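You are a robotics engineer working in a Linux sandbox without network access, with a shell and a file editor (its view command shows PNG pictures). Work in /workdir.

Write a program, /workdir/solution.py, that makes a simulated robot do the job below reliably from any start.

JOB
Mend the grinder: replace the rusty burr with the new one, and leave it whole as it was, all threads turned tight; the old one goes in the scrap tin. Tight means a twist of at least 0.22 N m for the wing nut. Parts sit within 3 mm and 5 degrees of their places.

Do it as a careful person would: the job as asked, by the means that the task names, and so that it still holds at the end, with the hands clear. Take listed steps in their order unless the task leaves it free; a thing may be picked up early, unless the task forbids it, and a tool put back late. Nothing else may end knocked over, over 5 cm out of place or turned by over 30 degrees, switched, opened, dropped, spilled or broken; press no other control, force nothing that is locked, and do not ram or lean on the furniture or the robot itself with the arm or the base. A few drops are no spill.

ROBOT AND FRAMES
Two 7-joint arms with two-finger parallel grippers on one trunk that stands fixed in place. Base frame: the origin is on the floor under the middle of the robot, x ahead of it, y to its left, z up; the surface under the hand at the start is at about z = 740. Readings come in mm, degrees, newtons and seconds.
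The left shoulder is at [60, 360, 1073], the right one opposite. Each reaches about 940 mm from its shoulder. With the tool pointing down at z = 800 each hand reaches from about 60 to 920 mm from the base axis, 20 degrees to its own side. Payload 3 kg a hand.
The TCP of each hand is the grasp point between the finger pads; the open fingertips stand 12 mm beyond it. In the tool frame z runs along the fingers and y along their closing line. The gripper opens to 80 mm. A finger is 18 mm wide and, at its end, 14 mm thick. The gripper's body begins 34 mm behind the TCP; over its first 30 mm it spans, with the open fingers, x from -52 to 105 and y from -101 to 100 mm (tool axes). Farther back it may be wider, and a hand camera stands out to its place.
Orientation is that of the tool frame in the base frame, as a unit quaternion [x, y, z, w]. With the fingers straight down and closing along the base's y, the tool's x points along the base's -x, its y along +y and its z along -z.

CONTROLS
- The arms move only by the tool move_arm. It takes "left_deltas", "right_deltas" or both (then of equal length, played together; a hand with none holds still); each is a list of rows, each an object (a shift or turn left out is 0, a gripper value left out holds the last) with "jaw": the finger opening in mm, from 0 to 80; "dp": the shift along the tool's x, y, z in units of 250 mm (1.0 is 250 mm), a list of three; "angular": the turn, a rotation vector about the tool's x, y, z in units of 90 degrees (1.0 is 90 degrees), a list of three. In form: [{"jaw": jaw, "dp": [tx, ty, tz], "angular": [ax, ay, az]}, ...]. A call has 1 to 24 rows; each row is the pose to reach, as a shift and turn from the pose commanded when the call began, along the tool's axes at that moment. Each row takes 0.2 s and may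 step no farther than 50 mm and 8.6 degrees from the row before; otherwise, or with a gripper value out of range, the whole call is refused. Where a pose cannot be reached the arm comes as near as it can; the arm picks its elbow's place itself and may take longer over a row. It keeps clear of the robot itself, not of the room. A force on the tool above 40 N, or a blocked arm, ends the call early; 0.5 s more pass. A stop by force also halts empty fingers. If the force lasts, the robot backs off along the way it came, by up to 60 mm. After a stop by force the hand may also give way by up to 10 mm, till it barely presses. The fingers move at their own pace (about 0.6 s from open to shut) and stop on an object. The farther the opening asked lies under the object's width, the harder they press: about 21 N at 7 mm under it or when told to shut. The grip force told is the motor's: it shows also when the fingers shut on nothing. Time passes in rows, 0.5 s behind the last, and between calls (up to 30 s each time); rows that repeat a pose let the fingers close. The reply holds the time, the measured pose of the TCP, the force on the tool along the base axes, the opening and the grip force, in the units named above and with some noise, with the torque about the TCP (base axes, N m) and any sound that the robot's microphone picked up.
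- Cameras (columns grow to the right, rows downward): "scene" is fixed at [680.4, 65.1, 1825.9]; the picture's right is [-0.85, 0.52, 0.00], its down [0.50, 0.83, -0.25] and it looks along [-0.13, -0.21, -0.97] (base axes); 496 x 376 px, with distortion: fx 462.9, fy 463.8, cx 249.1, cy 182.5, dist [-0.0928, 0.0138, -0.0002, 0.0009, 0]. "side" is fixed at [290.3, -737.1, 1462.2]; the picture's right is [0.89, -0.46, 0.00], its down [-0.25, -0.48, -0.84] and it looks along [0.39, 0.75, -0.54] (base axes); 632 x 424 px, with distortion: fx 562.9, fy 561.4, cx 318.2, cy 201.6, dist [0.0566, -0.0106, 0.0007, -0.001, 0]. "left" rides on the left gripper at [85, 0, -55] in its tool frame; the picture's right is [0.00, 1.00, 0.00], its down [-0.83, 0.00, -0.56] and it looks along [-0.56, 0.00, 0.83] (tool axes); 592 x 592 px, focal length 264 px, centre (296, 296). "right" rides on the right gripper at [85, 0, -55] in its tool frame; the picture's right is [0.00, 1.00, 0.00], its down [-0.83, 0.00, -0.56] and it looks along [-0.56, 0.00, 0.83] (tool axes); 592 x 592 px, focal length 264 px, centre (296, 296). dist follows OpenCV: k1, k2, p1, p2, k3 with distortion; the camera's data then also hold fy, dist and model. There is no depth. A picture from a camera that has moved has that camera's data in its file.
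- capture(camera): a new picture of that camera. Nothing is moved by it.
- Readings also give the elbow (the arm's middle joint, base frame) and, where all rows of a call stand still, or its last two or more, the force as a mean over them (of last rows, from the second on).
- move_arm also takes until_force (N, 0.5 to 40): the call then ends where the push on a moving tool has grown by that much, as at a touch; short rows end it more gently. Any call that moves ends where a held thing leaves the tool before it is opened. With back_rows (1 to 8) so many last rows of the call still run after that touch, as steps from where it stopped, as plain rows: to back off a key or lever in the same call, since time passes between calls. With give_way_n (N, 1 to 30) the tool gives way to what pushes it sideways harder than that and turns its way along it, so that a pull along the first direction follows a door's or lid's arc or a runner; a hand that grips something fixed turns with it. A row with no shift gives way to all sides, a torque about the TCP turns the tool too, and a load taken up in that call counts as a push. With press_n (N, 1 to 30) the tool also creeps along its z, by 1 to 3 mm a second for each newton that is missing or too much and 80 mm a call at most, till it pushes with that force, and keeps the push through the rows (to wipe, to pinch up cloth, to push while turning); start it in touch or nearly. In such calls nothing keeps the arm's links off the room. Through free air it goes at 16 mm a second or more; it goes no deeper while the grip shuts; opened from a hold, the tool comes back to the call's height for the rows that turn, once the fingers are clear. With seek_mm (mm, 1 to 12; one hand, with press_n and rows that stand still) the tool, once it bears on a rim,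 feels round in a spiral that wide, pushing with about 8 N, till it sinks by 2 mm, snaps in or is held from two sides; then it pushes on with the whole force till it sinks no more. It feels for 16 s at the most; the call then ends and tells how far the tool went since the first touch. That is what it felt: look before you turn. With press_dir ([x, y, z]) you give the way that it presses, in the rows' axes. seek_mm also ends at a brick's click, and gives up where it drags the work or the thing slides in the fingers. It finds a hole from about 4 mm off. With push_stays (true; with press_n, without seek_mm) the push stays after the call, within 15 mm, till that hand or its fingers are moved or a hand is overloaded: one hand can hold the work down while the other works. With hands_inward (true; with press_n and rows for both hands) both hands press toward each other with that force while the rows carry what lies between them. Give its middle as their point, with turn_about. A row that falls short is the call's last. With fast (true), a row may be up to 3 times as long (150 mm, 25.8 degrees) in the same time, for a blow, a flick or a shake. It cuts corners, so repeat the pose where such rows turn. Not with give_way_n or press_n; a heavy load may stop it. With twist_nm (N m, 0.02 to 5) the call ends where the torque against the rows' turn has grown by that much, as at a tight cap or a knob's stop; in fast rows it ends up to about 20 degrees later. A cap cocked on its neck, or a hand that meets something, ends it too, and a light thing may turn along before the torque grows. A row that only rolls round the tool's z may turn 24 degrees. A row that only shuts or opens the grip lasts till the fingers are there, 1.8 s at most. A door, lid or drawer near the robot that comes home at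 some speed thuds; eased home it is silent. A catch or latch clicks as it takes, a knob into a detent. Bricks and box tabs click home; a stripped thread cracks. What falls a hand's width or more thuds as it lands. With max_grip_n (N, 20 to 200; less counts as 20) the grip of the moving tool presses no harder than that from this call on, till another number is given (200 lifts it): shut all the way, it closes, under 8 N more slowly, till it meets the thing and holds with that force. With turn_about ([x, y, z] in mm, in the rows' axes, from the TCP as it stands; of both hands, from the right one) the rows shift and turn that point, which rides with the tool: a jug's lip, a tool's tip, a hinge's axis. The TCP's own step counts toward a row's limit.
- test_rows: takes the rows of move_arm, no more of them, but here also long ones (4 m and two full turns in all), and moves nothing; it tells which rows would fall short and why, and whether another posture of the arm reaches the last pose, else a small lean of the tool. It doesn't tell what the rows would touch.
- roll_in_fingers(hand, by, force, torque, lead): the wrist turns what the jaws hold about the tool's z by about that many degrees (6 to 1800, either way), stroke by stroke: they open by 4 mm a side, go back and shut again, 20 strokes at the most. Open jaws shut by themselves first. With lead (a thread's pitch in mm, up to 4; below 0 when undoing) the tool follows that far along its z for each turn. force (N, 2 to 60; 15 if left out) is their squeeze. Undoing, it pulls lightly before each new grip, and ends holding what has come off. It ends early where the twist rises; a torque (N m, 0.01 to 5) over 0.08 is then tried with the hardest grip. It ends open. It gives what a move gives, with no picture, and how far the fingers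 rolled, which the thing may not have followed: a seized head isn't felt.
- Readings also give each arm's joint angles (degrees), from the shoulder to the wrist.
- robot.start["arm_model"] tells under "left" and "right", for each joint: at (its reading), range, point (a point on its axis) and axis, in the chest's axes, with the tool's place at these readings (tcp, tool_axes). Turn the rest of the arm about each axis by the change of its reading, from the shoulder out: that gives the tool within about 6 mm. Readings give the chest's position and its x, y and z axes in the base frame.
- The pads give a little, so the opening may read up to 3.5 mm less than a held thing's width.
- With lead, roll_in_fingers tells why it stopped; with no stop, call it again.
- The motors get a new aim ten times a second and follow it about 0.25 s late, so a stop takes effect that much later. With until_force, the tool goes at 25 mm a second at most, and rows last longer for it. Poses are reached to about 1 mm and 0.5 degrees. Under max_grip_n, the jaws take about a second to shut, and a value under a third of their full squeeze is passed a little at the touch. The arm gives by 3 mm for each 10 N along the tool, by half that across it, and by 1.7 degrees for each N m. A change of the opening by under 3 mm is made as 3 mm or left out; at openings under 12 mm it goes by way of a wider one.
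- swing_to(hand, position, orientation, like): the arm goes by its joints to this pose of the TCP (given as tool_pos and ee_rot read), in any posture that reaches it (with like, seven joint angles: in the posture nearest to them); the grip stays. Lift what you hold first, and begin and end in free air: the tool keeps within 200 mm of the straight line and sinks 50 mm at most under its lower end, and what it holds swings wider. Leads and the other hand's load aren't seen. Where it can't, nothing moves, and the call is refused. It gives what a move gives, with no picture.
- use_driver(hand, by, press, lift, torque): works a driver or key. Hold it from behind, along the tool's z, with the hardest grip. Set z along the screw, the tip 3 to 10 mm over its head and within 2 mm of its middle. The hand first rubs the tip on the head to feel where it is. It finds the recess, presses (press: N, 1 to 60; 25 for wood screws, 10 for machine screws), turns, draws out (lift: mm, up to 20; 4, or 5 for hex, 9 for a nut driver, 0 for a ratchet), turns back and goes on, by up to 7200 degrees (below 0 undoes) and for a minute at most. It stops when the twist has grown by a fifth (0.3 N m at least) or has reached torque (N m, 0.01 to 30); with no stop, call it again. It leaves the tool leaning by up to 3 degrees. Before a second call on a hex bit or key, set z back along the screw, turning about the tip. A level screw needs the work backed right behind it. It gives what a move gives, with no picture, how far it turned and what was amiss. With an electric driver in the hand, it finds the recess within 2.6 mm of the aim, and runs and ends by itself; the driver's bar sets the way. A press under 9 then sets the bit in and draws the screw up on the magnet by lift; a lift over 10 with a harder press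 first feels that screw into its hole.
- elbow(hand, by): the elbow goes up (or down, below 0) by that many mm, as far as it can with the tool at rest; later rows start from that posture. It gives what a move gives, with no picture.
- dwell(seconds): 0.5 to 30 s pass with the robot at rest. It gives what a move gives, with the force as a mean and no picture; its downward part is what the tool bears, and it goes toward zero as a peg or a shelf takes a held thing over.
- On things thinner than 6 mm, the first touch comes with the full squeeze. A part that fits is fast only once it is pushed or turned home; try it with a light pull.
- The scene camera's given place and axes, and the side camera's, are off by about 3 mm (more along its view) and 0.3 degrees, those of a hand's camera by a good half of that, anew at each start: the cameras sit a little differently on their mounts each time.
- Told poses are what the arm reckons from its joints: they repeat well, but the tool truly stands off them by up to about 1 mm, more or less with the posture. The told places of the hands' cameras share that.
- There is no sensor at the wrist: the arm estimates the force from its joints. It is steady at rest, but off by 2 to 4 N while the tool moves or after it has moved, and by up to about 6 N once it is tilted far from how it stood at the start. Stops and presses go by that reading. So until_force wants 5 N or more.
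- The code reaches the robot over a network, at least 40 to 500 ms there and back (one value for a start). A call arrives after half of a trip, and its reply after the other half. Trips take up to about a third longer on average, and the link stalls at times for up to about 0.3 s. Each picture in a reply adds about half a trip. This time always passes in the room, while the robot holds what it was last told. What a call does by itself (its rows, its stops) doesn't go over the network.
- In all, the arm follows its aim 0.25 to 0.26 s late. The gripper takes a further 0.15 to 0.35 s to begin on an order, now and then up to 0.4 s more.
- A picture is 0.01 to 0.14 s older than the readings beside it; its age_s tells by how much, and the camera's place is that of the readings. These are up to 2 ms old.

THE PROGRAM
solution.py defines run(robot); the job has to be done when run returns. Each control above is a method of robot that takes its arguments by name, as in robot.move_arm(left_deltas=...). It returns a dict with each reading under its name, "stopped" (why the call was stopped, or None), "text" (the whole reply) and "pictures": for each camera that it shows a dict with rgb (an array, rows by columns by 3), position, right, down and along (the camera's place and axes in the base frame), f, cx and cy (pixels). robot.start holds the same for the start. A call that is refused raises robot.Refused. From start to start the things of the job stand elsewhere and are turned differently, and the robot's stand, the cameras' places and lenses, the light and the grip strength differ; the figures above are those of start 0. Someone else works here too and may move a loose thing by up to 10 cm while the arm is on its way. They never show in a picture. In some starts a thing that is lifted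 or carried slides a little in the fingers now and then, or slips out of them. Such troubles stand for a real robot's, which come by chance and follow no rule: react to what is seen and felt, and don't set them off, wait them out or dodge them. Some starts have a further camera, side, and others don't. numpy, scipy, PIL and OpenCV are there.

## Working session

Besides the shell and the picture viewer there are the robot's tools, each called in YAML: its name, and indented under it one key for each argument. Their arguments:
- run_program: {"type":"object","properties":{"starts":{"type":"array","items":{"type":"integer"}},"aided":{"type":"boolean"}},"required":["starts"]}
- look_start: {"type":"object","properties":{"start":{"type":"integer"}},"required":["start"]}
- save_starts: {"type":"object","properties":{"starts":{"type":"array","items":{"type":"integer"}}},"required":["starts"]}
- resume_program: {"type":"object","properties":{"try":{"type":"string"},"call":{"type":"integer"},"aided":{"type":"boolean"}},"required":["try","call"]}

Start 0 reads:
time: 0.0
left_tool_pos: [663.8, 152.9, 1184.1]
left_ee_rot: [0.0, 1.0, 0.0, 0.0]
left_ft_force: [0.0, 0.0, -0.1]
left_wrist_torque: [-0.02, 0.02, -0.02]
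left_finger_gap: 80.0
left_gripper_force: 0.1
left_joint angles: [14.4, 14.5, 5.4, 82.9, -1.4, 82.6, 19.8]
left_elbow: [212.0, 313.1, 1357.9]
right_tool_pos: [573.8, -362.4, 1206.7]
right_ee_rot: [-0.001, 1.0, 0.0, 0.001]
right_ft_force: [0.1, -0.1, 0.0]
right_wrist_torque: [0.01, 0.0, 0.0]
right_finger_gap: 80.0
right_gripper_force: 0.0
right_joint angles: [-0.1, -8.8, -0.1, 108.6, 0.0, 80.1, -0.3]
right_elbow: [92.9, -360.1, 1397.9]
chest position: [0.1, 0.1, 1073.0]
chest axes: [[1.0, 0.0, 0.0], [0.0, 1.0, 0.0], [0.0, 0.0, 1.0]]
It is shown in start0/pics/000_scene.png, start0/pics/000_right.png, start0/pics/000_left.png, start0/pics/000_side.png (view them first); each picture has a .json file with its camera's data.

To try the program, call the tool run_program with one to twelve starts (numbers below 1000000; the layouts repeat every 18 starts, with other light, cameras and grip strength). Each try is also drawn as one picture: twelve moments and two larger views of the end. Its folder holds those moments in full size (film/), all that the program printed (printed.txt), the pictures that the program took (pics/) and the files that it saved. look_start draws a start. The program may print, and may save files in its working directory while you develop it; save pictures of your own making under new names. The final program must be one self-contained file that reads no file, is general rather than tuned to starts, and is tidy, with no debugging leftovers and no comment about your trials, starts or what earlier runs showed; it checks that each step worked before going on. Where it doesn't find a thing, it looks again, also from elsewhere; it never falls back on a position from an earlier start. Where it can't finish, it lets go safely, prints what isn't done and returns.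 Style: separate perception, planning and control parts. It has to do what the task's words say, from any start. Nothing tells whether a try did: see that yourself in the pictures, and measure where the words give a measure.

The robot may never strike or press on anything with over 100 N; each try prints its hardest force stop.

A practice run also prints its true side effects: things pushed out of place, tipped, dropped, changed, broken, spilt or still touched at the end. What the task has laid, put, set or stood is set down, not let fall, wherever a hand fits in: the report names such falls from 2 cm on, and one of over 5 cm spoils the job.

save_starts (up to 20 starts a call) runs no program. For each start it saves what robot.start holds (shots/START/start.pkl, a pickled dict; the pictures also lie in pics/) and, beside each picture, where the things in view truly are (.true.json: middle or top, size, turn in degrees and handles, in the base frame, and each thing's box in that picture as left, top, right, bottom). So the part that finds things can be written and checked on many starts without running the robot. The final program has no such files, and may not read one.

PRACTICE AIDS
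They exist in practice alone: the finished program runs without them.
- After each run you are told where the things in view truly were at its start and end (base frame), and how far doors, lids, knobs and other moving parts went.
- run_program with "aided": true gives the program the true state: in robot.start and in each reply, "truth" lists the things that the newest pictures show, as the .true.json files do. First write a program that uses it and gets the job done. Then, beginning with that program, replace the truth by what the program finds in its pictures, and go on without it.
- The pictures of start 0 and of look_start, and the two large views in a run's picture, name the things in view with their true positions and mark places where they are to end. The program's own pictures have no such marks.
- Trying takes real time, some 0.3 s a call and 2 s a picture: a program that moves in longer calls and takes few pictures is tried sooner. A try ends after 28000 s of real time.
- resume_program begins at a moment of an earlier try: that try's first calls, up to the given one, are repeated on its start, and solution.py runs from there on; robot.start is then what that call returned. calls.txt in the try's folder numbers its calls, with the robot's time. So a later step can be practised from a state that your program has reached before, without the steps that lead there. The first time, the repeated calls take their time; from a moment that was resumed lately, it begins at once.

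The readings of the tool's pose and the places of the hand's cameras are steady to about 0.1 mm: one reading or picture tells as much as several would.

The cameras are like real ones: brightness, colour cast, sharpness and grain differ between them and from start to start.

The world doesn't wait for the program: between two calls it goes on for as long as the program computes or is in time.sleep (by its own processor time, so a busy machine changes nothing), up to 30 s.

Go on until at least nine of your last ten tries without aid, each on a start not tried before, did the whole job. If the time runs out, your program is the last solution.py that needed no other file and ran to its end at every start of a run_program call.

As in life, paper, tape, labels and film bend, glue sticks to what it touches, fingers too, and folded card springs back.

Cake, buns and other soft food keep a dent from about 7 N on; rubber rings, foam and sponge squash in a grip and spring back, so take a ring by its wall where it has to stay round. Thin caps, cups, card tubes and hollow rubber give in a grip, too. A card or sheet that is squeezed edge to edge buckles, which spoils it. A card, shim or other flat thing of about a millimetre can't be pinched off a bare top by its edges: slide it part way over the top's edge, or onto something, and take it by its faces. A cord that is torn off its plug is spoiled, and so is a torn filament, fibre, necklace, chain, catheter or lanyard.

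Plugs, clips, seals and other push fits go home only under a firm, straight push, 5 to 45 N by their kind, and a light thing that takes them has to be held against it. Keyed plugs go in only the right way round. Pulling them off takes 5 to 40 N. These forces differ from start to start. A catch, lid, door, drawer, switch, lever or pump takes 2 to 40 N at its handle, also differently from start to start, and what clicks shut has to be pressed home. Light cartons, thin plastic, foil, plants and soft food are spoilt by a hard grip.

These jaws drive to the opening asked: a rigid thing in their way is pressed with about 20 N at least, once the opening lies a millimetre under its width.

```bash
cd /workdir; ls -laR . | head -50; cat start0/pics/*.json; nproc; free -g; python3 -c "import cv2, scipy, numpy; print(cv2.__version__, scipy.__version__, numpy.__version__)"; pip list 2>/dev/null
```

```text
.:
total 16
drwxr-xr-x  4 agent agent 4096 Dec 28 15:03 .
drwxr-xr-x 22 root  root  4096 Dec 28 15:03 ..
drwxr-xr-x  2 agent agent 4096 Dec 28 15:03 pics
drwxr-xr-x  3 agent agent 4096 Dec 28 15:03 start0

./pics:
total 8
drwxr-xr-x 2 agent agent 4096 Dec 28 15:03 .
drwxr-xr-x 4 agent agent 4096 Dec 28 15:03 ..

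./start0:
total 12
drwxr-xr-x 3 agent agent 4096 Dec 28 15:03 .
drwxr-xr-x 4 agent agent 4096 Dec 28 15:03 ..
drwxr-xr-x 2 agent agent 4096 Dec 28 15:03 pics

./start0/pics:
total 1552
drwxr-xr-x 2 agent agent   4096 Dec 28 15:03 .
drwxr-xr-x 3 agent agent   4096 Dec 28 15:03 ..
-rw-r--r-- 1 agent agent    193 Jan  1  1970 000_left.json
-rw-r--r-- 1 agent agent 439968 Jan  1  1970 000_left.png
-rw-r--r-- 1 agent agent    191 Jan  1  1970 000_right.json
-rw-r--r-- 1 agent agent 508045 Jan  1  1970 000_right.png
-rw-r--r-- 1 agent agent    274 Jan  1  1970 000_scene.json
-rw-r--r-- 1 agent agent 240964 Jan  1  1970 000_scene.png
-rw-r--r-- 1 agent agent    273 Jan  1  1970 000_side.json
-rw-r--r-- 1 agent agent 366971 Jan  1  1970 000_side.png
{"position": [579.9, 151.7, 1238.0], "right": [0.0002, 1.0, 0.0018], "down": [0.8265, -0.0011, 0.5628], "along": [0.5628, 0.0014, -0.8265], "f": 263.6, "cx": 296.0, "cy": 296.0, "age_s": 0.101}{"position": [488.8, -363.1, 1261.5], "right": [-0.0009, 1.0, 0.0011], "down": [0.8262, 0.0, 0.5635], "along": [0.5634, 0.0014, -0.8262], "f": 263.6, "cx": 296.0, "cy": 296.0, "age_s": 0.084}{"position": [680.4, 65.1, 1825.9], "right": [-0.8549, 0.5188, 0.0], "down": [0.5022, 0.8274, -0.2513], "along": [-0.1304, -0.2148, -0.9679], "f": 462.9, "cx": 249.1, "cy": 182.5, "fy": 463.8, "dist": [-0.0928, 0.0138, -0.0002, 0.0009, 0], "model": "radial", "age_s": 0.086}{"position": [290.3, -737.1, 1462.2], "right": [0.888, -0.4598, 0.0], "down": [-0.2501, -0.483, -0.8391], "along": [0.3858, 0.7452, -0.5439], "f": 562.9, "cx": 318.2, "cy": 201.6, "fy": 561.4, "dist": [0.0566, -0.0106, 0.0007, -0.001, 0], "model": "radial", "age_s": 0.093}2
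               total        used        free      shared  buff/cache   available
Mem:               3           0           3           0           0           3
Swap:              0           0           0
4.12.0 1.16.1 2.3.5
```

View /workdir/start0/pics/000_scene.png

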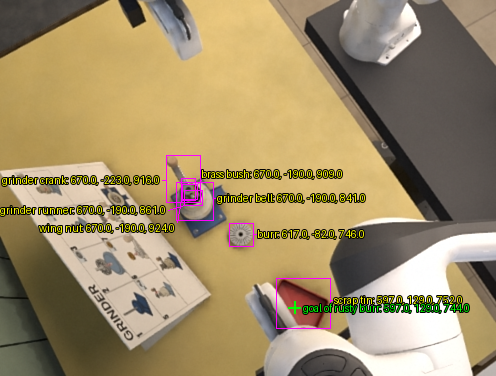

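View /workdir/start0/pics/000_right.png

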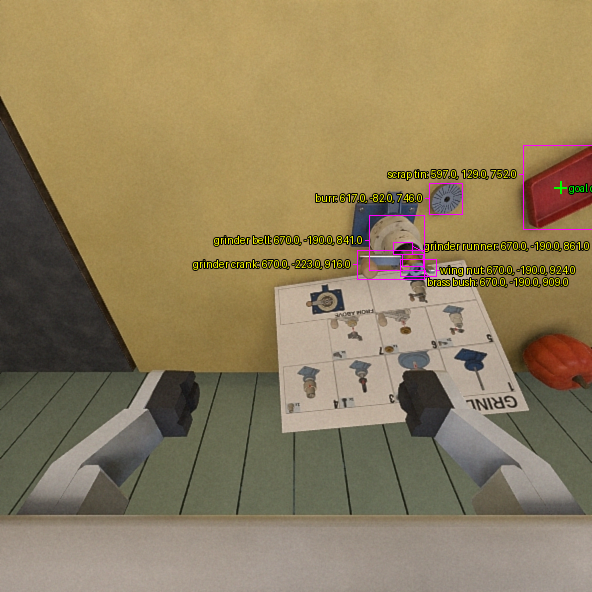

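View /workdir/start0/pics/000_left.png

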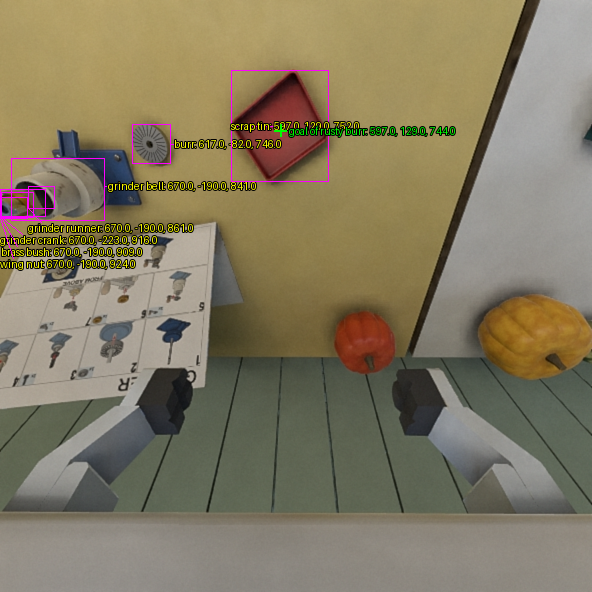

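View /workdir/start0/pics/000_side.png

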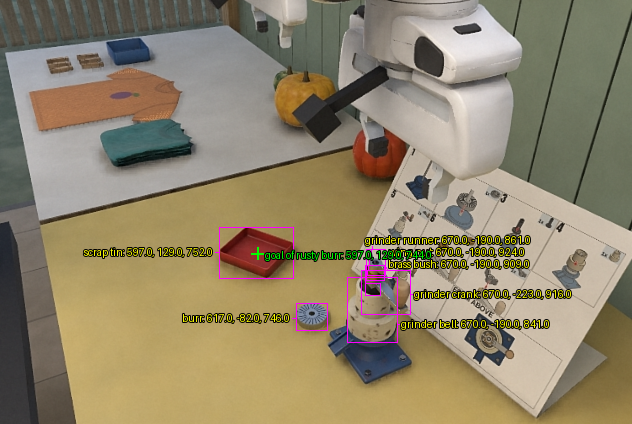

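save_starts:
  starts: [0,1,2,3,4,5,6,7,8,9,10,11,12,13,14,15,16,17]

```text
shots/0: start.pkl, pics/000_scene.true.json, pics/000_right.true.json, pics/000_left.true.json, pics/000_side.true.json
shots/1: start.pkl, pics/000_scene.true.json, pics/000_right.true.json, pics/000_left.true.json, pics/000_side.true.json
shots/2: start.pkl, pics/000_scene.true.json, pics/000_right.true.json, pics/000_left.true.json, pics/000_side.true.json
shots/3: start.pkl, pics/000_scene.true.json, pics/000_right.true.json, pics/000_left.true.json, pics/000_side.true.json
shots/4: start.pkl, pics/000_scene.true.json, pics/000_right.true.json, pics/000_left.true.json, pics/000_side.true.json
shots/5: start.pkl, pics/000_scene.true.json, pics/000_right.true.json, pics/000_left.true.json, pics/000_side.true.json
shots/6: start.pkl, pics/000_scene.true.json, pics/000_right.true.json, pics/000_left.true.json, pics/000_side.true.json
shots/7: start.pkl, pics/000_scene.true.json, pics/000_right.true.json, pics/000_left.true.json, pics/000_side.true.json
shots/8: start.pkl, pics/000_scene.true.json, pics/000_right.true.json, pics/000_left.true.json, pics/000_side.true.json
shots/9: start.pkl, pics/000_scene.true.json, pics/000_right.true.json, pics/000_left.true.json, pics/000_side.true.json
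shots/10: start.pkl, pics/000_scene.true.json, pics/000_right.true.json, pics/000_left.true.json, pics/000_side.true.json
shots/11: start.pkl, pics/000_scene.true.json, pics/000_right.true.json, pics/000_left.true.json, pics/000_side.true.json
shots/12: start.pkl, pics/000_scene.true.json, pics/000_right.true.json, pics/000_left.true.json, pics/000_side.true.json
shots/13: start.pkl, pics/000_scene.true.json, pics/000_right.true.json, pics/000_left.true.json, pics/000_side.true.json
shots/14: start.pkl, pics/000_scene.true.json, pics/000_right.true.json, pics/000_left.true.json, pics/000_side.true.json
shots/15: start.pkl, pics/000_scene.true.json, pics/000_right.true.json, pics/000_left.true.json, pics/000_side.true.json
shots/16: start.pkl, pics/000_scene.true.json, pics/000_right.true.json, pics/000_left.true.json, pics/000_side.true.json
shots/17: start.pkl, pics/000_scene.true.json, pics/000_right.true.json, pics/000_left.true.json, pics/000_side.true.json
```

```bash
cd /workdir; ls; ls -R shots/0; cat shots/0/pics/*side.true.json
```

```text
pics
shots
start0
shots/0:
pics
start.pkl

shots/0/pics:
000_left.json
000_left.png
000_left.true.json
000_right.json
000_right.png
000_right.true.json
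000_scene.json
000_scene.png
000_scene.true.json
000_side.json
000_side.png
000_side.true.json
{"time_s": 0.0, "things": [{"name": "burr", "centre": [617.0, -82.0, 746.0], "size": [54.0, 54.0, 13.0], "yaw": 121.0, "tilt": 0, "foot_top_z": [740.0, 753.0], "box": [296, 303, 327, 330]}, {"name": "grinder runner", "centre": [670.0, -190.0, 861.0], "size": [52.0, 52.0, 88.0], "yaw": -90.0, "tilt": 0, "foot_top_z": [817.0, 905.0], "box": [365, 283, 380, 295]}, {"name": "grinder bell", "centre": [670.0, -190.0, 841.0], "size": [78.0, 78.0, 82.0], "yaw": -90.0, "tilt": 0, "foot_top_z": [800.0, 882.0], "box": [347, 277, 397, 342]}, {"name": "grinder crank", "centre": [670.0, -223.0, 916.0], "size": [94.0, 29.0, 48.0], "yaw": -90.0, "tilt": 1, "foot_top_z": [891.0, 941.0], "box": [361, 270, 410, 314]}, {"name": "brass bush", "centre": [670.0, -190.0, 909.0], "size": [28.0, 28.0, 8.0], "yaw": -90.0, "tilt": 0, "foot_top_z": [905.0, 913.0], "box": [365, 265, 384, 280]}, {"name": "wing nut", "centre": [670.0, -190.0, 924.0], "size": [46.0, 21.0, 22.0], "yaw": -90.0, "tilt": 0, "foot_top_z": [913.0, 935.0], "box": [366, 249, 385, 275]}, {"name": "scrap tin", "top": [597.0, 129.0, 744.0], "size": [108.0, 88.0], "yaw": -57.0}, {"name": "scrap tin", "centre": [597.0, 129.0, 752.0], "size": [120.0, 100.0, 25.0], "yaw": -57.0, "tilt": 0, "foot_top_z": [740.0, 765.0], "box": [219, 227, 293, 278]}]}
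```

```bash
cd /workdir; cat > summ.py <<'E'
import json,glob,pickle,sys,numpy as np
for s in map(int,sys.argv[1:]):
    st=pickle.load(open(f'shots/{s}/start.pkl','rb'))
    th={}
    for f in glob.glob(f'shots/{s}/pics/*.true.json'):
        for t in json.load(open(f))['things']:
            th[(t['name'],'top' in t)]=t
    print('==',s,list(st['pictures']),st['left_tool_pos'],st['right_tool_pos'],st['chest position'], [(p['position'],p['rgb'].shape[:2],p['f']) for k,p in st['pictures'].items()])
    for k,t in sorted(th.items()):
        print('   ',k[0],t.get('centre',t.get('top')),t['size'],t['yaw'],t.get('foot_top_z'),{a:b for a,b in t.items() if a not in('name','centre','top','size','yaw','foot_top_z','box','tilt')})
E
python3 summ.py $(seq 0 17); python3 -c "
import pickle
st=pickle.load(open('shots/0/start.pkl','rb'))
for k,v in st.items():
    if k!='pictures': print(k,repr(v))
"
```

```text
== 0 ['scene', 'right', 'left', 'side'] [663.8, 152.9, 1184.1] [573.8, -362.4, 1206.7] [0.1, 0.1, 1073.0] [(array([ 680.4,   65.1, 1825.9]), (376, 496), 462.9), (array([ 488.8, -363.1, 1261.5]), (592, 592), 263.6), (array([ 579.9,  151.7, 1238. ]), (592, 592), 263.6), (array([ 290.3, -737.1, 1462.2]), (424, 632), 562.9)]
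    brass bush [670.0, -190.0, 909.0] [28.0, 28.0, 8.0] -90.0 [905.0, 913.0] {}
    burr [617.0, -82.0, 746.0] [54.0, 54.0, 13.0] 121.0 [740.0, 753.0] {}
    grinder bell [670.0, -190.0, 841.0] [78.0, 78.0, 82.0] -90.0 [800.0, 882.0] {}
    grinder crank [670.0, -223.0, 916.0] [94.0, 29.0, 48.0] -90.0 [891.0, 941.0] {}
    grinder runner [670.0, -190.0, 861.0] [52.0, 52.0, 88.0] -90.0 [817.0, 905.0] {}
    scrap tin [597.0, 129.0, 752.0] [120.0, 100.0, 25.0] -57.0 [740.0, 765.0] {}
    scrap tin [597.0, 129.0, 744.0] [108.0, 88.0] -57.0 None {}
    wing nut [670.0, -190.0, 924.0] [46.0, 21.0, 22.0] -90.0 [913.0, 935.0] {}
== 1 ['scene', 'right', 'left', 'side'] [581.4, 80.7, 1193.9] [470.6, -318.8, 1197.0] [0.0, 0.1, 1073.1] [(array([ 593.1, -104.8, 1868. ]), (376, 496), 469.7), (array([ 385.1, -319.1, 1251.9]), (592, 592), 263.6), (array([ 495.7,   78.8, 1247.4]), (592, 592), 263.6), (array([ 366.7, -714.3, 1562.2]), (424, 632), 585.8)]
    brass bush [720.0, -190.0, 909.0] [28.0, 28.0, 8.0] -90.0 [905.0, 913.0] {}
    burr [673.0, -58.0, 746.0] [54.0, 54.0, 13.0] -116.0 [740.0, 753.0] {}
    grinder bell [720.0, -190.0, 841.0] [78.0, 78.0, 82.0] -90.0 [800.0, 882.0] {}
    grinder crank [720.0, -223.0, 916.0] [94.0, 29.0, 48.0] -90.0 [891.0, 941.0] {}
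    grinder runner [720.0, -190.0, 861.0] [52.0, 52.0, 88.0] -90.0 [817.0, 905.0] {}
    scrap tin [660.0, 109.0, 744.0] [108.0, 88.0] -93.0 None {}
    wing nut [720.0, -190.0, 924.0] [46.0, 21.0, 22.0] -90.0 [913.0, 935.0] {}
== 2 ['scene', 'right', 'left', 'side'] [635.9, 208.9, 1113.8] [606.6, -320.1, 1181.9] [0.1, 0.3, 1073.0] [(array([ 320.4,  -19.1, 1759.5]), (376, 496), 444.0), (array([ 521.4, -321.1, 1236.7]), (592, 592), 263.6), (array([ 552.3,  207.8, 1167.7]), (592, 592), 263.6), (array([ 154. , -528.6, 1476.8]), (424, 632), 585.8)]
    brass bush [670.0, -140.0, 909.0] [28.0, 28.0, 8.0] -90.0 [905.0, 913.0] {}
    burr [587.0, -51.0, 746.0] [54.0, 54.0, 13.0] 151.0 [740.0, 753.0] {}
    grinder bell [670.0, -140.0, 841.0] [78.0, 78.0, 82.0] -90.0 [800.0, 882.0] {}
    grinder crank [670.0, -173.0, 916.0] [94.0, 29.0, 48.0] -90.0 [891.0, 941.0] {}
    grinder runner [670.0, -140.0, 861.0] [52.0, 52.0, 88.0] -90.0 [817.0, 905.0] {}
    scrap tin [721.0, 159.0, 752.0] [120.0, 100.0, 25.0] -110.0 [740.0, 765.0] {}
    scrap tin [721.0, 159.0, 744.0] [108.0, 88.0] -110.0 None {}
    wing nut [670.0, -140.0, 924.0] [46.0, 21.0, 22.0] -90.0 [913.0, 935.0] {}
== 3 ['scene', 'right', 'left', 'side'] [588.3, 222.9, 1155.3] [559.5, -285.4, 1145.2] [-0.0, 0.1, 1073.0] [(array([ 182.6,   77.4, 2082.1]), (376, 496), 469.7), (array([ 474.8, -285.8, 1200.2]), (592, 592), 263.6), (array([ 504.5,  223.5, 1209. ]), (592, 592), 263.6), (array([ 339.4, -952.7, 1683.4]), (424, 632), 585.8)]
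    brass bush [670.0, -140.0, 909.0] [28.0, 28.0, 8.0] -90.0 [905.0, 913.0] {}
    burr [660.0, -1.0, 746.0] [54.0, 54.0, 13.0] 137.0 [740.0, 753.0] {}
    grinder bell [670.0, -140.0, 841.0] [78.0, 78.0, 82.0] -90.0 [800.0, 882.0] {}
    grinder crank [670.0, -173.0, 916.0] [94.0, 29.0, 48.0] -90.0 [891.0, 941.0] {}
    grinder runner [670.0, -140.0, 861.0] [52.0, 52.0, 88.0] -90.0 [817.0, 905.0] {}
    scrap tin [669.0, 148.0, 752.0] [120.0, 100.0, 25.0] -56.0 [740.0, 765.0] {}
    scrap tin [669.0, 148.0, 744.0] [108.0, 88.0] -56.0 None {}
    wing nut [670.0, -140.0, 924.0] [46.0, 21.0, 22.0] -90.0 [913.0, 935.0] {}
== 4 ['scene', 'right', 'left', 'side'] [632.4, 195.6, 1148.2] [528.4, -337.3, 1129.1] [-0.1, 0.1, 1073.0] [(array([ 704. ,  -88.8, 1836.2]), (376, 496), 416.0), (array([ 442.8, -337.7, 1183.9]), (592, 592), 263.6), (array([ 547. ,  193.4, 1201.7]), (592, 592), 263.6), (array([   5.8, -616.2, 1188.9]), (424, 632), 541.9)]
    brass bush [720.0, -90.0, 909.0] [28.0, 28.0, 8.0] -90.0 [905.0, 913.0] {}
    burr [696.0, -278.0, 746.0] [54.0, 54.0, 13.0] 20.0 [740.0, 753.0] {}
    grinder bell [720.0, -90.0, 841.0] [78.0, 78.0, 82.0] -90.0 [800.0, 882.0] {}
    grinder crank [720.0, -123.0, 916.0] [94.0, 29.0, 48.0] -90.0 [891.0, 941.0] {}
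    grinder runner [720.0, -90.0, 861.0] [52.0, 52.0, 88.0] -90.0 [817.0, 905.0] {}
    scrap tin [600.0, 115.0, 752.0] [120.0, 100.0, 25.0] 24.0 [740.0, 765.0] {}
    scrap tin [600.0, 115.0, 744.0] [108.0, 88.0] 24.0 None {}
    wing nut [720.0, -90.0, 924.0] [46.0, 21.0, 22.0] -90.0 [913.0, 935.0] {}
== 5 ['scene', 'right', 'left', 'side'] [533.6, 184.0, 1157.7] [576.4, -297.2, 1203.1] [-0.0, 0.2, 1073.0] [(array([ 341.2, -100.7, 1820.8]), (376, 496), 469.7), (array([ 491.5, -296.8, 1258.1]), (592, 592), 263.6), (array([ 447.9,  185.4, 1211.7]), (592, 592), 263.6), (array([   24.3, -1007.9,  2186.7]), (424, 632), 585.8)]
    brass bush [670.0, -140.0, 909.0] [28.0, 28.0, 8.0] -90.0 [905.0, 913.0] {}
    burr [787.0, -152.0, 746.0] [54.0, 54.0, 13.0] 124.0 [740.0, 753.0] {}
    grinder bell [670.0, -140.0, 841.0] [78.0, 78.0, 82.0] -90.0 [800.0, 882.0] {}
    grinder crank [670.0, -173.0, 916.0] [94.0, 29.0, 48.0] -90.0 [891.0, 941.0] {}
    grinder runner [670.0, -140.0, 861.0] [52.0, 52.0, 88.0] -90.0 [817.0, 905.0] {}
    scrap tin [746.0, 172.0, 744.0] [108.0, 88.0] -128.0 None {}
    wing nut [670.0, -140.0, 924.0] [46.0, 21.0, 22.0] -90.0 [913.0, 935.0] {}
== 6 ['scene', 'right', 'left', 'side'] [534.7, 139.5, 1159.2] [546.5, -361.0, 1163.7] [-0.0, -0.0, 1073.0] [(array([ 318.1,  -88.2, 1880.2]), (376, 496), 399.0), (array([ 461.6, -360.1, 1218.5]), (592, 592), 263.6), (array([ 448.3,  141.2, 1213.2]), (592, 592), 263.6), (array([-133.4,  358.8, 1919.6]), (424, 632), 585.8)]
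    brass bush [670.0, -190.0, 909.0] [28.0, 28.0, 8.0] -90.0 [905.0, 913.0] {}
    burr [532.0, -215.0, 746.0] [54.0, 54.0, 13.0] 25.0 [740.0, 753.0] {}
    grinder bell [670.0, -190.0, 841.0] [78.0, 78.0, 82.0] -90.0 [800.0, 882.0] {}
    grinder crank [670.0, -223.0, 916.0] [94.0, 29.0, 48.0] -90.0 [891.0, 941.0] {}
    grinder runner [670.0, -190.0, 861.0] [52.0, 52.0, 88.0] -90.0 [817.0, 905.0] {}
    scrap tin [776.0, 107.0, 744.0] [108.0, 88.0] -89.0 None {}
    wing nut [670.0, -190.0, 924.0] [46.0, 21.0, 22.0] -90.0 [913.0, 935.0] {}
== 7 ['scene', 'right', 'left', 'side'] [520.0, 105.5, 1165.1] [541.6, -286.4, 1212.4] [0.1, -0.1, 1073.0] [(array([ 251.9,  -52. , 1778.9]), (376, 496), 420.2), (array([ 456.2, -285.9, 1267.3]), (592, 592), 263.6), (array([ 433.3,  105. , 1219.1]), (592, 592), 263.6), (array([ 220.4, -872.5, 1818.5]), (424, 632), 585.8)]
    brass bush [720.0, -190.0, 909.0] [28.0, 28.0, 8.0] -90.0 [905.0, 913.0] {}
    burr [567.0, -90.0, 746.0] [54.0, 54.0, 13.0] 137.0 [740.0, 753.0] {}
    grinder bell [720.0, -190.0, 841.0] [78.0, 78.0, 82.0] -90.0 [800.0, 882.0] {}
    grinder crank [720.0, -223.0, 916.0] [94.0, 29.0, 48.0] -90.0 [891.0, 941.0] {}
    grinder runner [720.0, -190.0, 861.0] [52.0, 52.0, 88.0] -90.0 [817.0, 905.0] {}
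    scrap tin [677.0, 141.0, 752.0] [120.0, 100.0, 25.0] -94.0 [740.0, 765.0] {}
    scrap tin [677.0, 141.0, 744.0] [108.0, 88.0] -94.0 None {}
    wing nut [720.0, -190.0, 924.0] [46.0, 21.0, 22.0] -90.0 [913.0, 935.0] {}
== 8 ['scene', 'right', 'left', 'side'] [573.7, 231.5, 1190.2] [531.4, -233.8, 1192.0] [-0.1, -0.1, 1073.1] [(array([ 380.5, -124.6, 1759.9]), (376, 496), 411.4), (array([ 447. , -234. , 1246.9]), (592, 592), 263.6), (array([ 490.2,  232.7, 1243.9]), (592, 592), 263.6), (array([ 564.6,  729.8, 1422.3]), (424, 632), 445.3)]
    brass bush [720.0, 10.0, 909.0] [28.0, 28.0, 8.0] -90.0 [905.0, 913.0] {}
    burr [626.0, -137.0, 746.0] [54.0, 54.0, 13.0] 144.0 [740.0, 753.0] {}
    grinder bell [720.0, 10.0, 841.0] [78.0, 78.0, 82.0] -90.0 [800.0, 882.0] {}
    grinder crank [720.0, -23.0, 916.0] [94.0, 29.0, 48.0] -90.0 [891.0, 941.0] {}
    grinder runner [720.0, 10.0, 861.0] [52.0, 52.0, 88.0] -90.0 [817.0, 905.0] {}
    scrap tin [661.0, 217.0, 744.0] [108.0, 88.0] -109.0 None {}
    wing nut [720.0, 10.0, 924.0] [46.0, 21.0, 22.0] -90.0 [913.0, 935.0] {}
== 9 ['scene', 'right', 'left', 'side'] [551.9, 233.4, 1215.1] [642.2, -271.1, 1141.6] [0.1, -0.0, 1073.0] [(array([ 375.9,   -8.2, 1804.6]), (376, 496), 469.7), (array([ 556.5, -271. , 1196.3]), (592, 592), 263.6), (array([ 466.2,  231.6, 1268.8]), (592, 592), 263.6), (array([  237.5, -1005.2,  1658.3]), (424, 632), 585.8)]
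    brass bush [770.0, -140.0, 909.0] [28.0, 28.0, 8.0] -90.0 [905.0, 913.0] {}
    burr [748.0, 0.0, 746.0] [54.0, 54.0, 13.0] -33.0 [740.0, 753.0] {}
    grinder bell [770.0, -140.0, 841.0] [78.0, 78.0, 82.0] -90.0 [800.0, 882.0] {}
    grinder crank [770.0, -173.0, 916.0] [94.0, 29.0, 48.0] -90.0 [891.0, 941.0] {}
    grinder runner [770.0, -140.0, 861.0] [52.0, 52.0, 88.0] -90.0 [817.0, 905.0] {}
    scrap tin [759.0, 181.0, 744.0] [108.0, 88.0] -80.0 None {}
    wing nut [770.0, -140.0, 924.0] [46.0, 21.0, 22.0] -90.0 [913.0, 935.0] {}
== 10 ['scene', 'right', 'left', 'side'] [536.1, 122.4, 1186.3] [533.2, -348.0, 1173.3] [0.1, 0.1, 1072.9] [(array([ 441.6, -205.9, 1825.6]), (376, 496), 469.7), (array([ 448.6, -347.4, 1228.5]), (592, 592), 263.6), (array([ 450.6,  123.5, 1240.4]), (592, 592), 263.6), (array([  202. , -1089.8,  1591.9]), (424, 632), 585.8)]
    brass bush [720.0, -190.0, 909.0] [28.0, 28.0, 8.0] -90.0 [905.0, 913.0] {}
    burr [806.0, -142.0, 746.0] [54.0, 54.0, 13.0] -36.0 [740.0, 753.0] {}
    grinder bell [720.0, -190.0, 841.0] [78.0, 78.0, 82.0] -90.0 [800.0, 882.0] {}
    grinder crank [720.0, -223.0, 916.0] [94.0, 29.0, 48.0] -90.0 [891.0, 941.0] {}
    grinder runner [720.0, -190.0, 861.0] [52.0, 52.0, 88.0] -90.0 [817.0, 905.0] {}
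    scrap tin [755.0, 93.0, 744.0] [108.0, 88.0] -80.0 None {}
    wing nut [720.0, -190.0, 924.0] [46.0, 21.0, 22.0] -90.0 [913.0, 935.0] {}
== 11 ['scene', 'right', 'left', 'side'] [607.6, 136.2, 1193.9] [547.8, -272.1, 1124.9] [0.1, 0.0, 1073.0] [(array([ 362.3, -127.2, 1793.9]), (376, 496), 390.9), (array([ 462.1, -271.8, 1179.6]), (592, 592), 263.6), (array([ 521.2,  135.7, 1247.7]), (592, 592), 263.6), (array([ 508.7, -777.5, 1454.5]), (424, 632), 585.8)]
    brass bush [820.0, -140.0, 909.0] [28.0, 28.0, 8.0] -90.0 [905.0, 913.0] {}
    burr [611.0, -138.0, 746.0] [54.0, 54.0, 13.0] -69.0 [740.0, 753.0] {}
    grinder bell [820.0, -140.0, 841.0] [78.0, 78.0, 82.0] -90.0 [800.0, 882.0] {}
    grinder crank [820.0, -173.0, 916.0] [94.0, 29.0, 48.0] -90.0 [891.0, 941.0] {}
    grinder runner [820.0, -140.0, 861.0] [52.0, 52.0, 88.0] -90.0 [817.0, 905.0] {}
    scrap tin [756.0, -2.0, 744.0] [108.0, 88.0] -169.0 None {}
    wing nut [820.0, -140.0, 924.0] [46.0, 21.0, 22.0] -90.0 [913.0, 935.0] {}
== 12 ['scene', 'right', 'left', 'side'] [521.4, 153.1, 1120.2] [513.7, -282.7, 1154.0] [0.0, -0.2, 1072.8] [(array([ 555.8,    6.7, 1877.8]), (376, 496), 420.9), (array([ 428.9, -282.2, 1208.7]), (592, 592), 263.6), (array([ 435.5,  154.7, 1174. ]), (592, 592), 263.6), (array([ 313.7, -810.2, 1552.2]), (424, 632), 585.8)]
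    brass bush [670.0, -190.0, 909.0] [28.0, 28.0, 8.0] -90.0 [905.0, 913.0] {}
    burr [607.0, -71.0, 746.0] [54.0, 54.0, 13.0] 165.0 [740.0, 753.0] {}
    grinder bell [670.0, -190.0, 841.0] [78.0, 78.0, 82.0] -90.0 [800.0, 882.0] {}
    grinder crank [670.0, -223.0, 916.0] [94.0, 29.0, 48.0] -90.0 [891.0, 941.0] {}
    grinder runner [670.0, -190.0, 861.0] [52.0, 52.0, 88.0] -90.0 [817.0, 905.0] {}
    scrap tin [775.0, 82.0, 744.0] [108.0, 88.0] -65.0 None {}
    wing nut [670.0, -190.0, 924.0] [46.0, 21.0, 22.0] -90.0 [913.0, 935.0] {}
== 13 ['scene', 'right', 'left', 'side'] [646.0, 183.4, 1214.4] [496.8, -196.9, 1171.2] [0.1, -0.1, 1073.0] [(array([ 5.1080e+02, -3.0000e-01,  1.8294e+03]), (376, 496), 437.7), (array([ 411.3, -197.5, 1226. ]), (592, 592), 263.6), (array([ 561.5,  181.4, 1268. ]), (592, 592), 263.6), (array([ 338. ,  663.9, 1457.6]), (424, 632), 497.8)]
    brass bush [770.0, -40.0, 909.0] [28.0, 28.0, 8.0] -90.0 [905.0, 913.0] {}
    burr [769.0, -170.0, 746.0] [54.0, 54.0, 13.0] 23.0 [740.0, 753.0] {}
    grinder bell [770.0, -40.0, 841.0] [78.0, 78.0, 82.0] -90.0 [800.0, 882.0] {}
    grinder crank [770.0, -73.0, 916.0] [94.0, 29.0, 48.0] -90.0 [891.0, 941.0] {}
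    grinder runner [770.0, -40.0, 861.0] [52.0, 52.0, 88.0] -90.0 [817.0, 905.0] {}
    scrap tin [632.0, 192.0, 744.0] [108.0, 88.0] -120.0 None {}
    wing nut [770.0, -40.0, 924.0] [46.0, 21.0, 22.0] -90.0 [913.0, 935.0] {}
== 14 ['scene', 'right', 'left', 'side'] [535.9, 159.2, 1113.0] [458.9, -325.3, 1193.5] [-0.1, 0.0, 1073.0] [(array([ 392.3, -147.4, 1818.6]), (376, 496), 446.8), (array([ 373.9, -324.7, 1248.7]), (592, 592), 263.6), (array([ 449.7,  159.9, 1167.2]), (592, 592), 263.6), (array([ 427.3, -883.5, 1879.1]), (424, 632), 585.8)]
    brass bush [670.0, -140.0, 909.0] [28.0, 28.0, 8.0] -90.0 [905.0, 913.0] {}
    burr [585.0, 32.0, 746.0] [54.0, 54.0, 13.0] -63.0 [740.0, 753.0] {}
    grinder bell [670.0, -140.0, 841.0] [78.0, 78.0, 82.0] -90.0 [800.0, 882.0] {}
    grinder crank [670.0, -173.0, 916.0] [94.0, 29.0, 48.0] -90.0 [891.0, 941.0] {}
    grinder runner [670.0, -140.0, 861.0] [52.0, 52.0, 88.0] -90.0 [817.0, 905.0] {}
    scrap tin [721.0, 58.0, 752.0] [120.0, 100.0, 25.0] -82.0 [740.0, 765.0] {}
    scrap tin [721.0, 58.0, 744.0] [108.0, 88.0] -82.0 None {}
    wing nut [670.0, -140.0, 924.0] [46.0, 21.0, 22.0] -90.0 [913.0, 935.0] {}
== 15 ['scene', 'right', 'left', 'side'] [502.1, 210.7, 1177.5] [622.2, -167.7, 1172.7] [-0.1, 0.1, 1073.0] [(array([ 384.2,   30.1, 1827.5]), (376, 496), 469.7), (array([ 538. , -168. , 1227.5]), (592, 592), 263.6), (array([ 418.6,  211.4, 1230.9]), (592, 592), 263.6), (array([1207.5,  -59.3, 1658.5]), (424, 632), 474.5)]
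    brass bush [720.0, 10.0, 909.0] [28.0, 28.0, 8.0] -90.0 [905.0, 913.0] {}
    burr [651.0, -131.0, 746.0] [54.0, 54.0, 13.0] 151.0 [740.0, 753.0] {}
    grinder bell [720.0, 10.0, 841.0] [78.0, 78.0, 82.0] -90.0 [800.0, 882.0] {}
    grinder crank [720.0, -23.0, 916.0] [94.0, 29.0, 48.0] -90.0 [891.0, 941.0] {}
    grinder runner [720.0, 10.0, 861.0] [52.0, 52.0, 88.0] -90.0 [817.0, 905.0] {}
    scrap tin [645.0, 279.0, 744.0] [108.0, 88.0] -102.0 None {}
    wing nut [720.0, 10.0, 924.0] [46.0, 21.0, 22.0] -90.0 [913.0, 935.0] {}
== 16 ['scene', 'right', 'left', 'side'] [553.2, 22.9, 1176.1] [407.3, -395.2, 1150.2] [-0.0, -0.1, 1073.0] [(array([ 397.9, -292.1, 1816.3]), (376, 496), 459.1), (array([ 322.9, -395.7, 1205.2]), (592, 592), 263.6), (array([ 469.3,   24.1, 1230. ]), (592, 592), 263.6), (array([ 852.9,  270.5, 1638. ]), (424, 632), 518.3)]
    brass bush [670.0, -240.0, 909.0] [28.0, 28.0, 8.0] -90.0 [905.0, 913.0] {}
    burr [515.0, -106.0, 746.0] [54.0, 54.0, 13.0] 60.0 [740.0, 753.0] {}
    grinder bell [670.0, -240.0, 841.0] [78.0, 78.0, 82.0] -90.0 [800.0, 882.0] {}
    grinder crank [670.0, -273.0, 916.0] [94.0, 29.0, 48.0] -90.0 [891.0, 941.0] {}
    grinder runner [670.0, -240.0, 861.0] [52.0, 52.0, 88.0] -90.0 [817.0, 905.0] {}
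    scrap tin [642.0, -86.0, 744.0] [108.0, 88.0] 80.0 None {}
    wing nut [670.0, -240.0, 924.0] [46.0, 21.0, 22.0] -90.0 [913.0, 935.0] {}
== 17 ['scene', 'right', 'left', 'side'] [333.6, 36.8, 1145.3] [516.7, -434.9, 1124.7] [-0.1, -0.0, 1072.9] [(array([ 360.1, -120. , 1803.6]), (376, 496), 423.3), (array([ 432.2, -435.1, 1179.5]), (592, 592), 263.6), (array([ 249.9,   37.7, 1199.1]), (592, 592), 263.6), (array([ 281.2,  632.1, 1809.9]), (424, 632), 585.8)]
    brass bush [670.0, -190.0, 909.0] [28.0, 28.0, 8.0] -90.0 [905.0, 913.0] {}
    burr [505.0, -163.0, 746.0] [54.0, 54.0, 13.0] -54.0 [740.0, 753.0] {}
    grinder bell [670.0, -190.0, 841.0] [78.0, 78.0, 82.0] -90.0 [800.0, 882.0] {}
    grinder crank [670.0, -223.0, 916.0] [94.0, 29.0, 48.0] -90.0 [891.0, 941.0] {}
    grinder runner [670.0, -190.0, 861.0] [52.0, 52.0, 88.0] -90.0 [817.0, 905.0] {}
    scrap tin [681.0, 18.0, 744.0] [108.0, 88.0] -179.0 None {}
    wing nut [670.0, -190.0, 924.0] [46.0, 21.0, 22.0] -90.0 [913.0, 935.0] {}
stopped None
text 'time: 0.0\nleft_tool_pos: [663.8, 152.9, 1184.1]\nleft_ee_rot: [0.0, 1.0, 0.0, 0.0]\nleft_ft_force: [0.0, 0.0, -0.1]\nleft_wrist_torque: [-0.02, 0.02, -0.02]\nleft_finger_gap: 80.0\nleft_gripper_force: 0.1\nleft_joint angles: [14.4, 14.5, 5.4, 82.9, -1.4, 82.6, 19.8]\nleft_elbow: [212.0, 313.1, 1357.9]\nright_tool_pos: [573.8, -362.4, 1206.7]\nright_ee_rot: [-0.001, 1.0, 0.0, 0.001]\nright_ft_force: [0.1, -0.1, 0.0]\nright_wrist_torque: [0.01, 0.0, 0.0]\nright_finger_gap: 80.0\nright_gripper_force: 0.0\nright_joint angles: [-0.1, -8.8, -0.1, 108.6, 0.0, 80.1, -0.3]\nright_elbow: [92.9, -360.1, 1397.9]\nchest position: [0.1, 0.1, 1073.0]\nchest axes: [[1.0, 0.0, 0.0], [0.0, 1.0, 0.0], [0.0, 0.0, 1.0]]'
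time 0.0
left_tool_pos [663.8, 152.9, 1184.1]
left_ee_rot [0.0, 1.0, 0.0, 0.0]
left_ft_force [0.0, 0.0, -0.1]
left_wrist_torque [-0.02, 0.02, -0.02]
left_finger_gap 80.0
left_gripper_force 0.1
left_joint angles [14.4, 14.5, 5.4, 82.9, -1.4, 82.6, 19.8]
left_elbow [212.0, 313.1, 1357.9]
right_tool_pos [573.8, -362.4, 1206.7]
right_ee_rot [-0.001, 1.0, 0.0, 0.001]
right_ft_force [0.1, -0.1, 0.0]
right_wrist_torque [0.01, 0.0, 0.0]
right_finger_gap 80.0
right_gripper_force 0.0
right_joint angles [-0.1, -8.8, -0.1, 108.6, 0.0, 80.1, -0.3]
right_elbow [92.9, -360.1, 1397.9]
chest position [0.1, 0.1, 1073.0]
chest axes [[1.0, 0.0, 0.0], [0.0, 1.0, 0.0], [0.0, 0.0, 1.0]]
arm_model {'left': {'at': [14.39, 14.54, 5.37, 82.85, -1.4, 82.65, 19.8], 'range': [[-164.0, 164.0], [-99.0, 99.0], [-164.0, 164.0], [6.0, 174.0], [-164.0, 164.0], [-33.0, 179.0], [-209.0, 119.0]], 'point': [[60.0, 360.0, 0.0], [60.0, 360.0, 0.0], [136.9, 340.3, 305.9], [212.0, 313.0, 285.2], [581.0, 182.5, 318.0], [581.0, 182.5, 318.0], [663.8, 152.9, 211.0]], 'axis': [[0.0, 0.0, -1.0], [0.2485, 0.9686, 0.0], [-0.2432, 0.0624, -0.968], [0.3352, 0.9419, -0.0235], [-0.9334, 0.3354, 0.1277], [0.3382, 0.9411, 0.0008], [-0.0005, -0.0007, 1.0]], 'slides': [False, False, False, False, False, False, False], 'tcp': [663.9, 152.9, 111.0], 'tool_axes': [[-1.0, -0.0005, -0.0005], [-0.0005, 1.0, 0.0007], [0.0005, 0.0007, -1.0]]}, 'right': {'at': [-0.1, -8.8, -0.14, 108.64, -0.01, 80.09, -0.32], 'range': [[-164.0, 164.0], [-99.0, 99.0], [-164.0, 164.0], [6.0, 174.0], [-164.0, 164.0], [-33.0, 179.0], [-209.0, 119.0]], 'point': [[60.0, -360.0, 0.0], [60.0, -360.0, 0.0], [11.7, -359.9, 312.3], [93.2, -360.3, 324.9], [485.6, -361.9, 340.6], [485.6, -361.9, 340.6], [573.8, -362.3, 233.7]], 'axis': [[0.0, 0.0, 1.0], [0.0018, 1.0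, 0.0], [-0.153, 0.0003, 0.9882], [0.0042, 1.0, 0.0004], [0.9853, -0.0041, -0.1709], [0.0042, 1.0, 0.0002], [0.0012, 0.0002, -1.0]], 'slides': [False, False, False, False, False, False, False], 'tcp': [573.9, -362.3, 133.7], 'tool_axes': [[-1.0, -0.0014, -0.0012], [-0.0014, 1.0, 0.0002], [0.0012, 0.0002, -1.0]]}}
```

```bash
cd /workdir; mkdir -p v; cat > mont.py <<'E'
import sys,cv2,numpy as np
def mont(files,cols,out,scale=1.0,labels=None):
    ims=[cv2.imread(f) if isinstance(f,str) else f for f in files]
    ims=[cv2.resize(i,None,fx=scale,fy=scale,interpolation=cv2.INTER_AREA if scale<1 else cv2.INTER_CUBIC) for i in ims]
    h=max(i.shape[0] for i in ims);w=max(i.shape[1] for i in ims)
    rows=(len(ims)+cols-1)//cols
    M=np.zeros((rows*h,cols*w,3),np.uint8)
    for k,i in enumerate(ims):
        r,c=divmod(k,cols)
        M[r*h:r*h+i.shape[0],c*w:c*w+i.shape[1]]=i
        lab=labels[k] if labels else (files[k].replace('/pics','') if isinstance(files[k],str) else str(k))
        cv2.putText(M,lab[-40:],(c*w+3,r*h+14),0,0.45,(0,0,0),3);cv2.putText(M,lab[-40:],(c*w+3,r*h+14),0,0.45,(255,255,255),1)
    cv2.imwrite(out,M)
if __name__=='__main__':
    mont(sys.argv[4:],int(sys.argv[2]),sys.argv[1],float(sys.argv[3]))
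E
python3 mont.py v/a.png 3 1 $(for i in $(seq 0 8); do echo shots/$i/pics/000_scene.png; done)
python3 mont.py v/b.png 3 1 $(for i in $(seq 9 17); do echo shots/$i/pics/000_scene.png; done)
python3 mont.py v/c.png 3 0.9 $(for i in $(seq 0 8); do echo shots/$i/pics/000_side.png; done)
python3 mont.py v/d.png 3 0.9 $(for i in $(seq 9 17); do echo shots/$i/pics/000_side.png; done)
```

```text
(no output)
```

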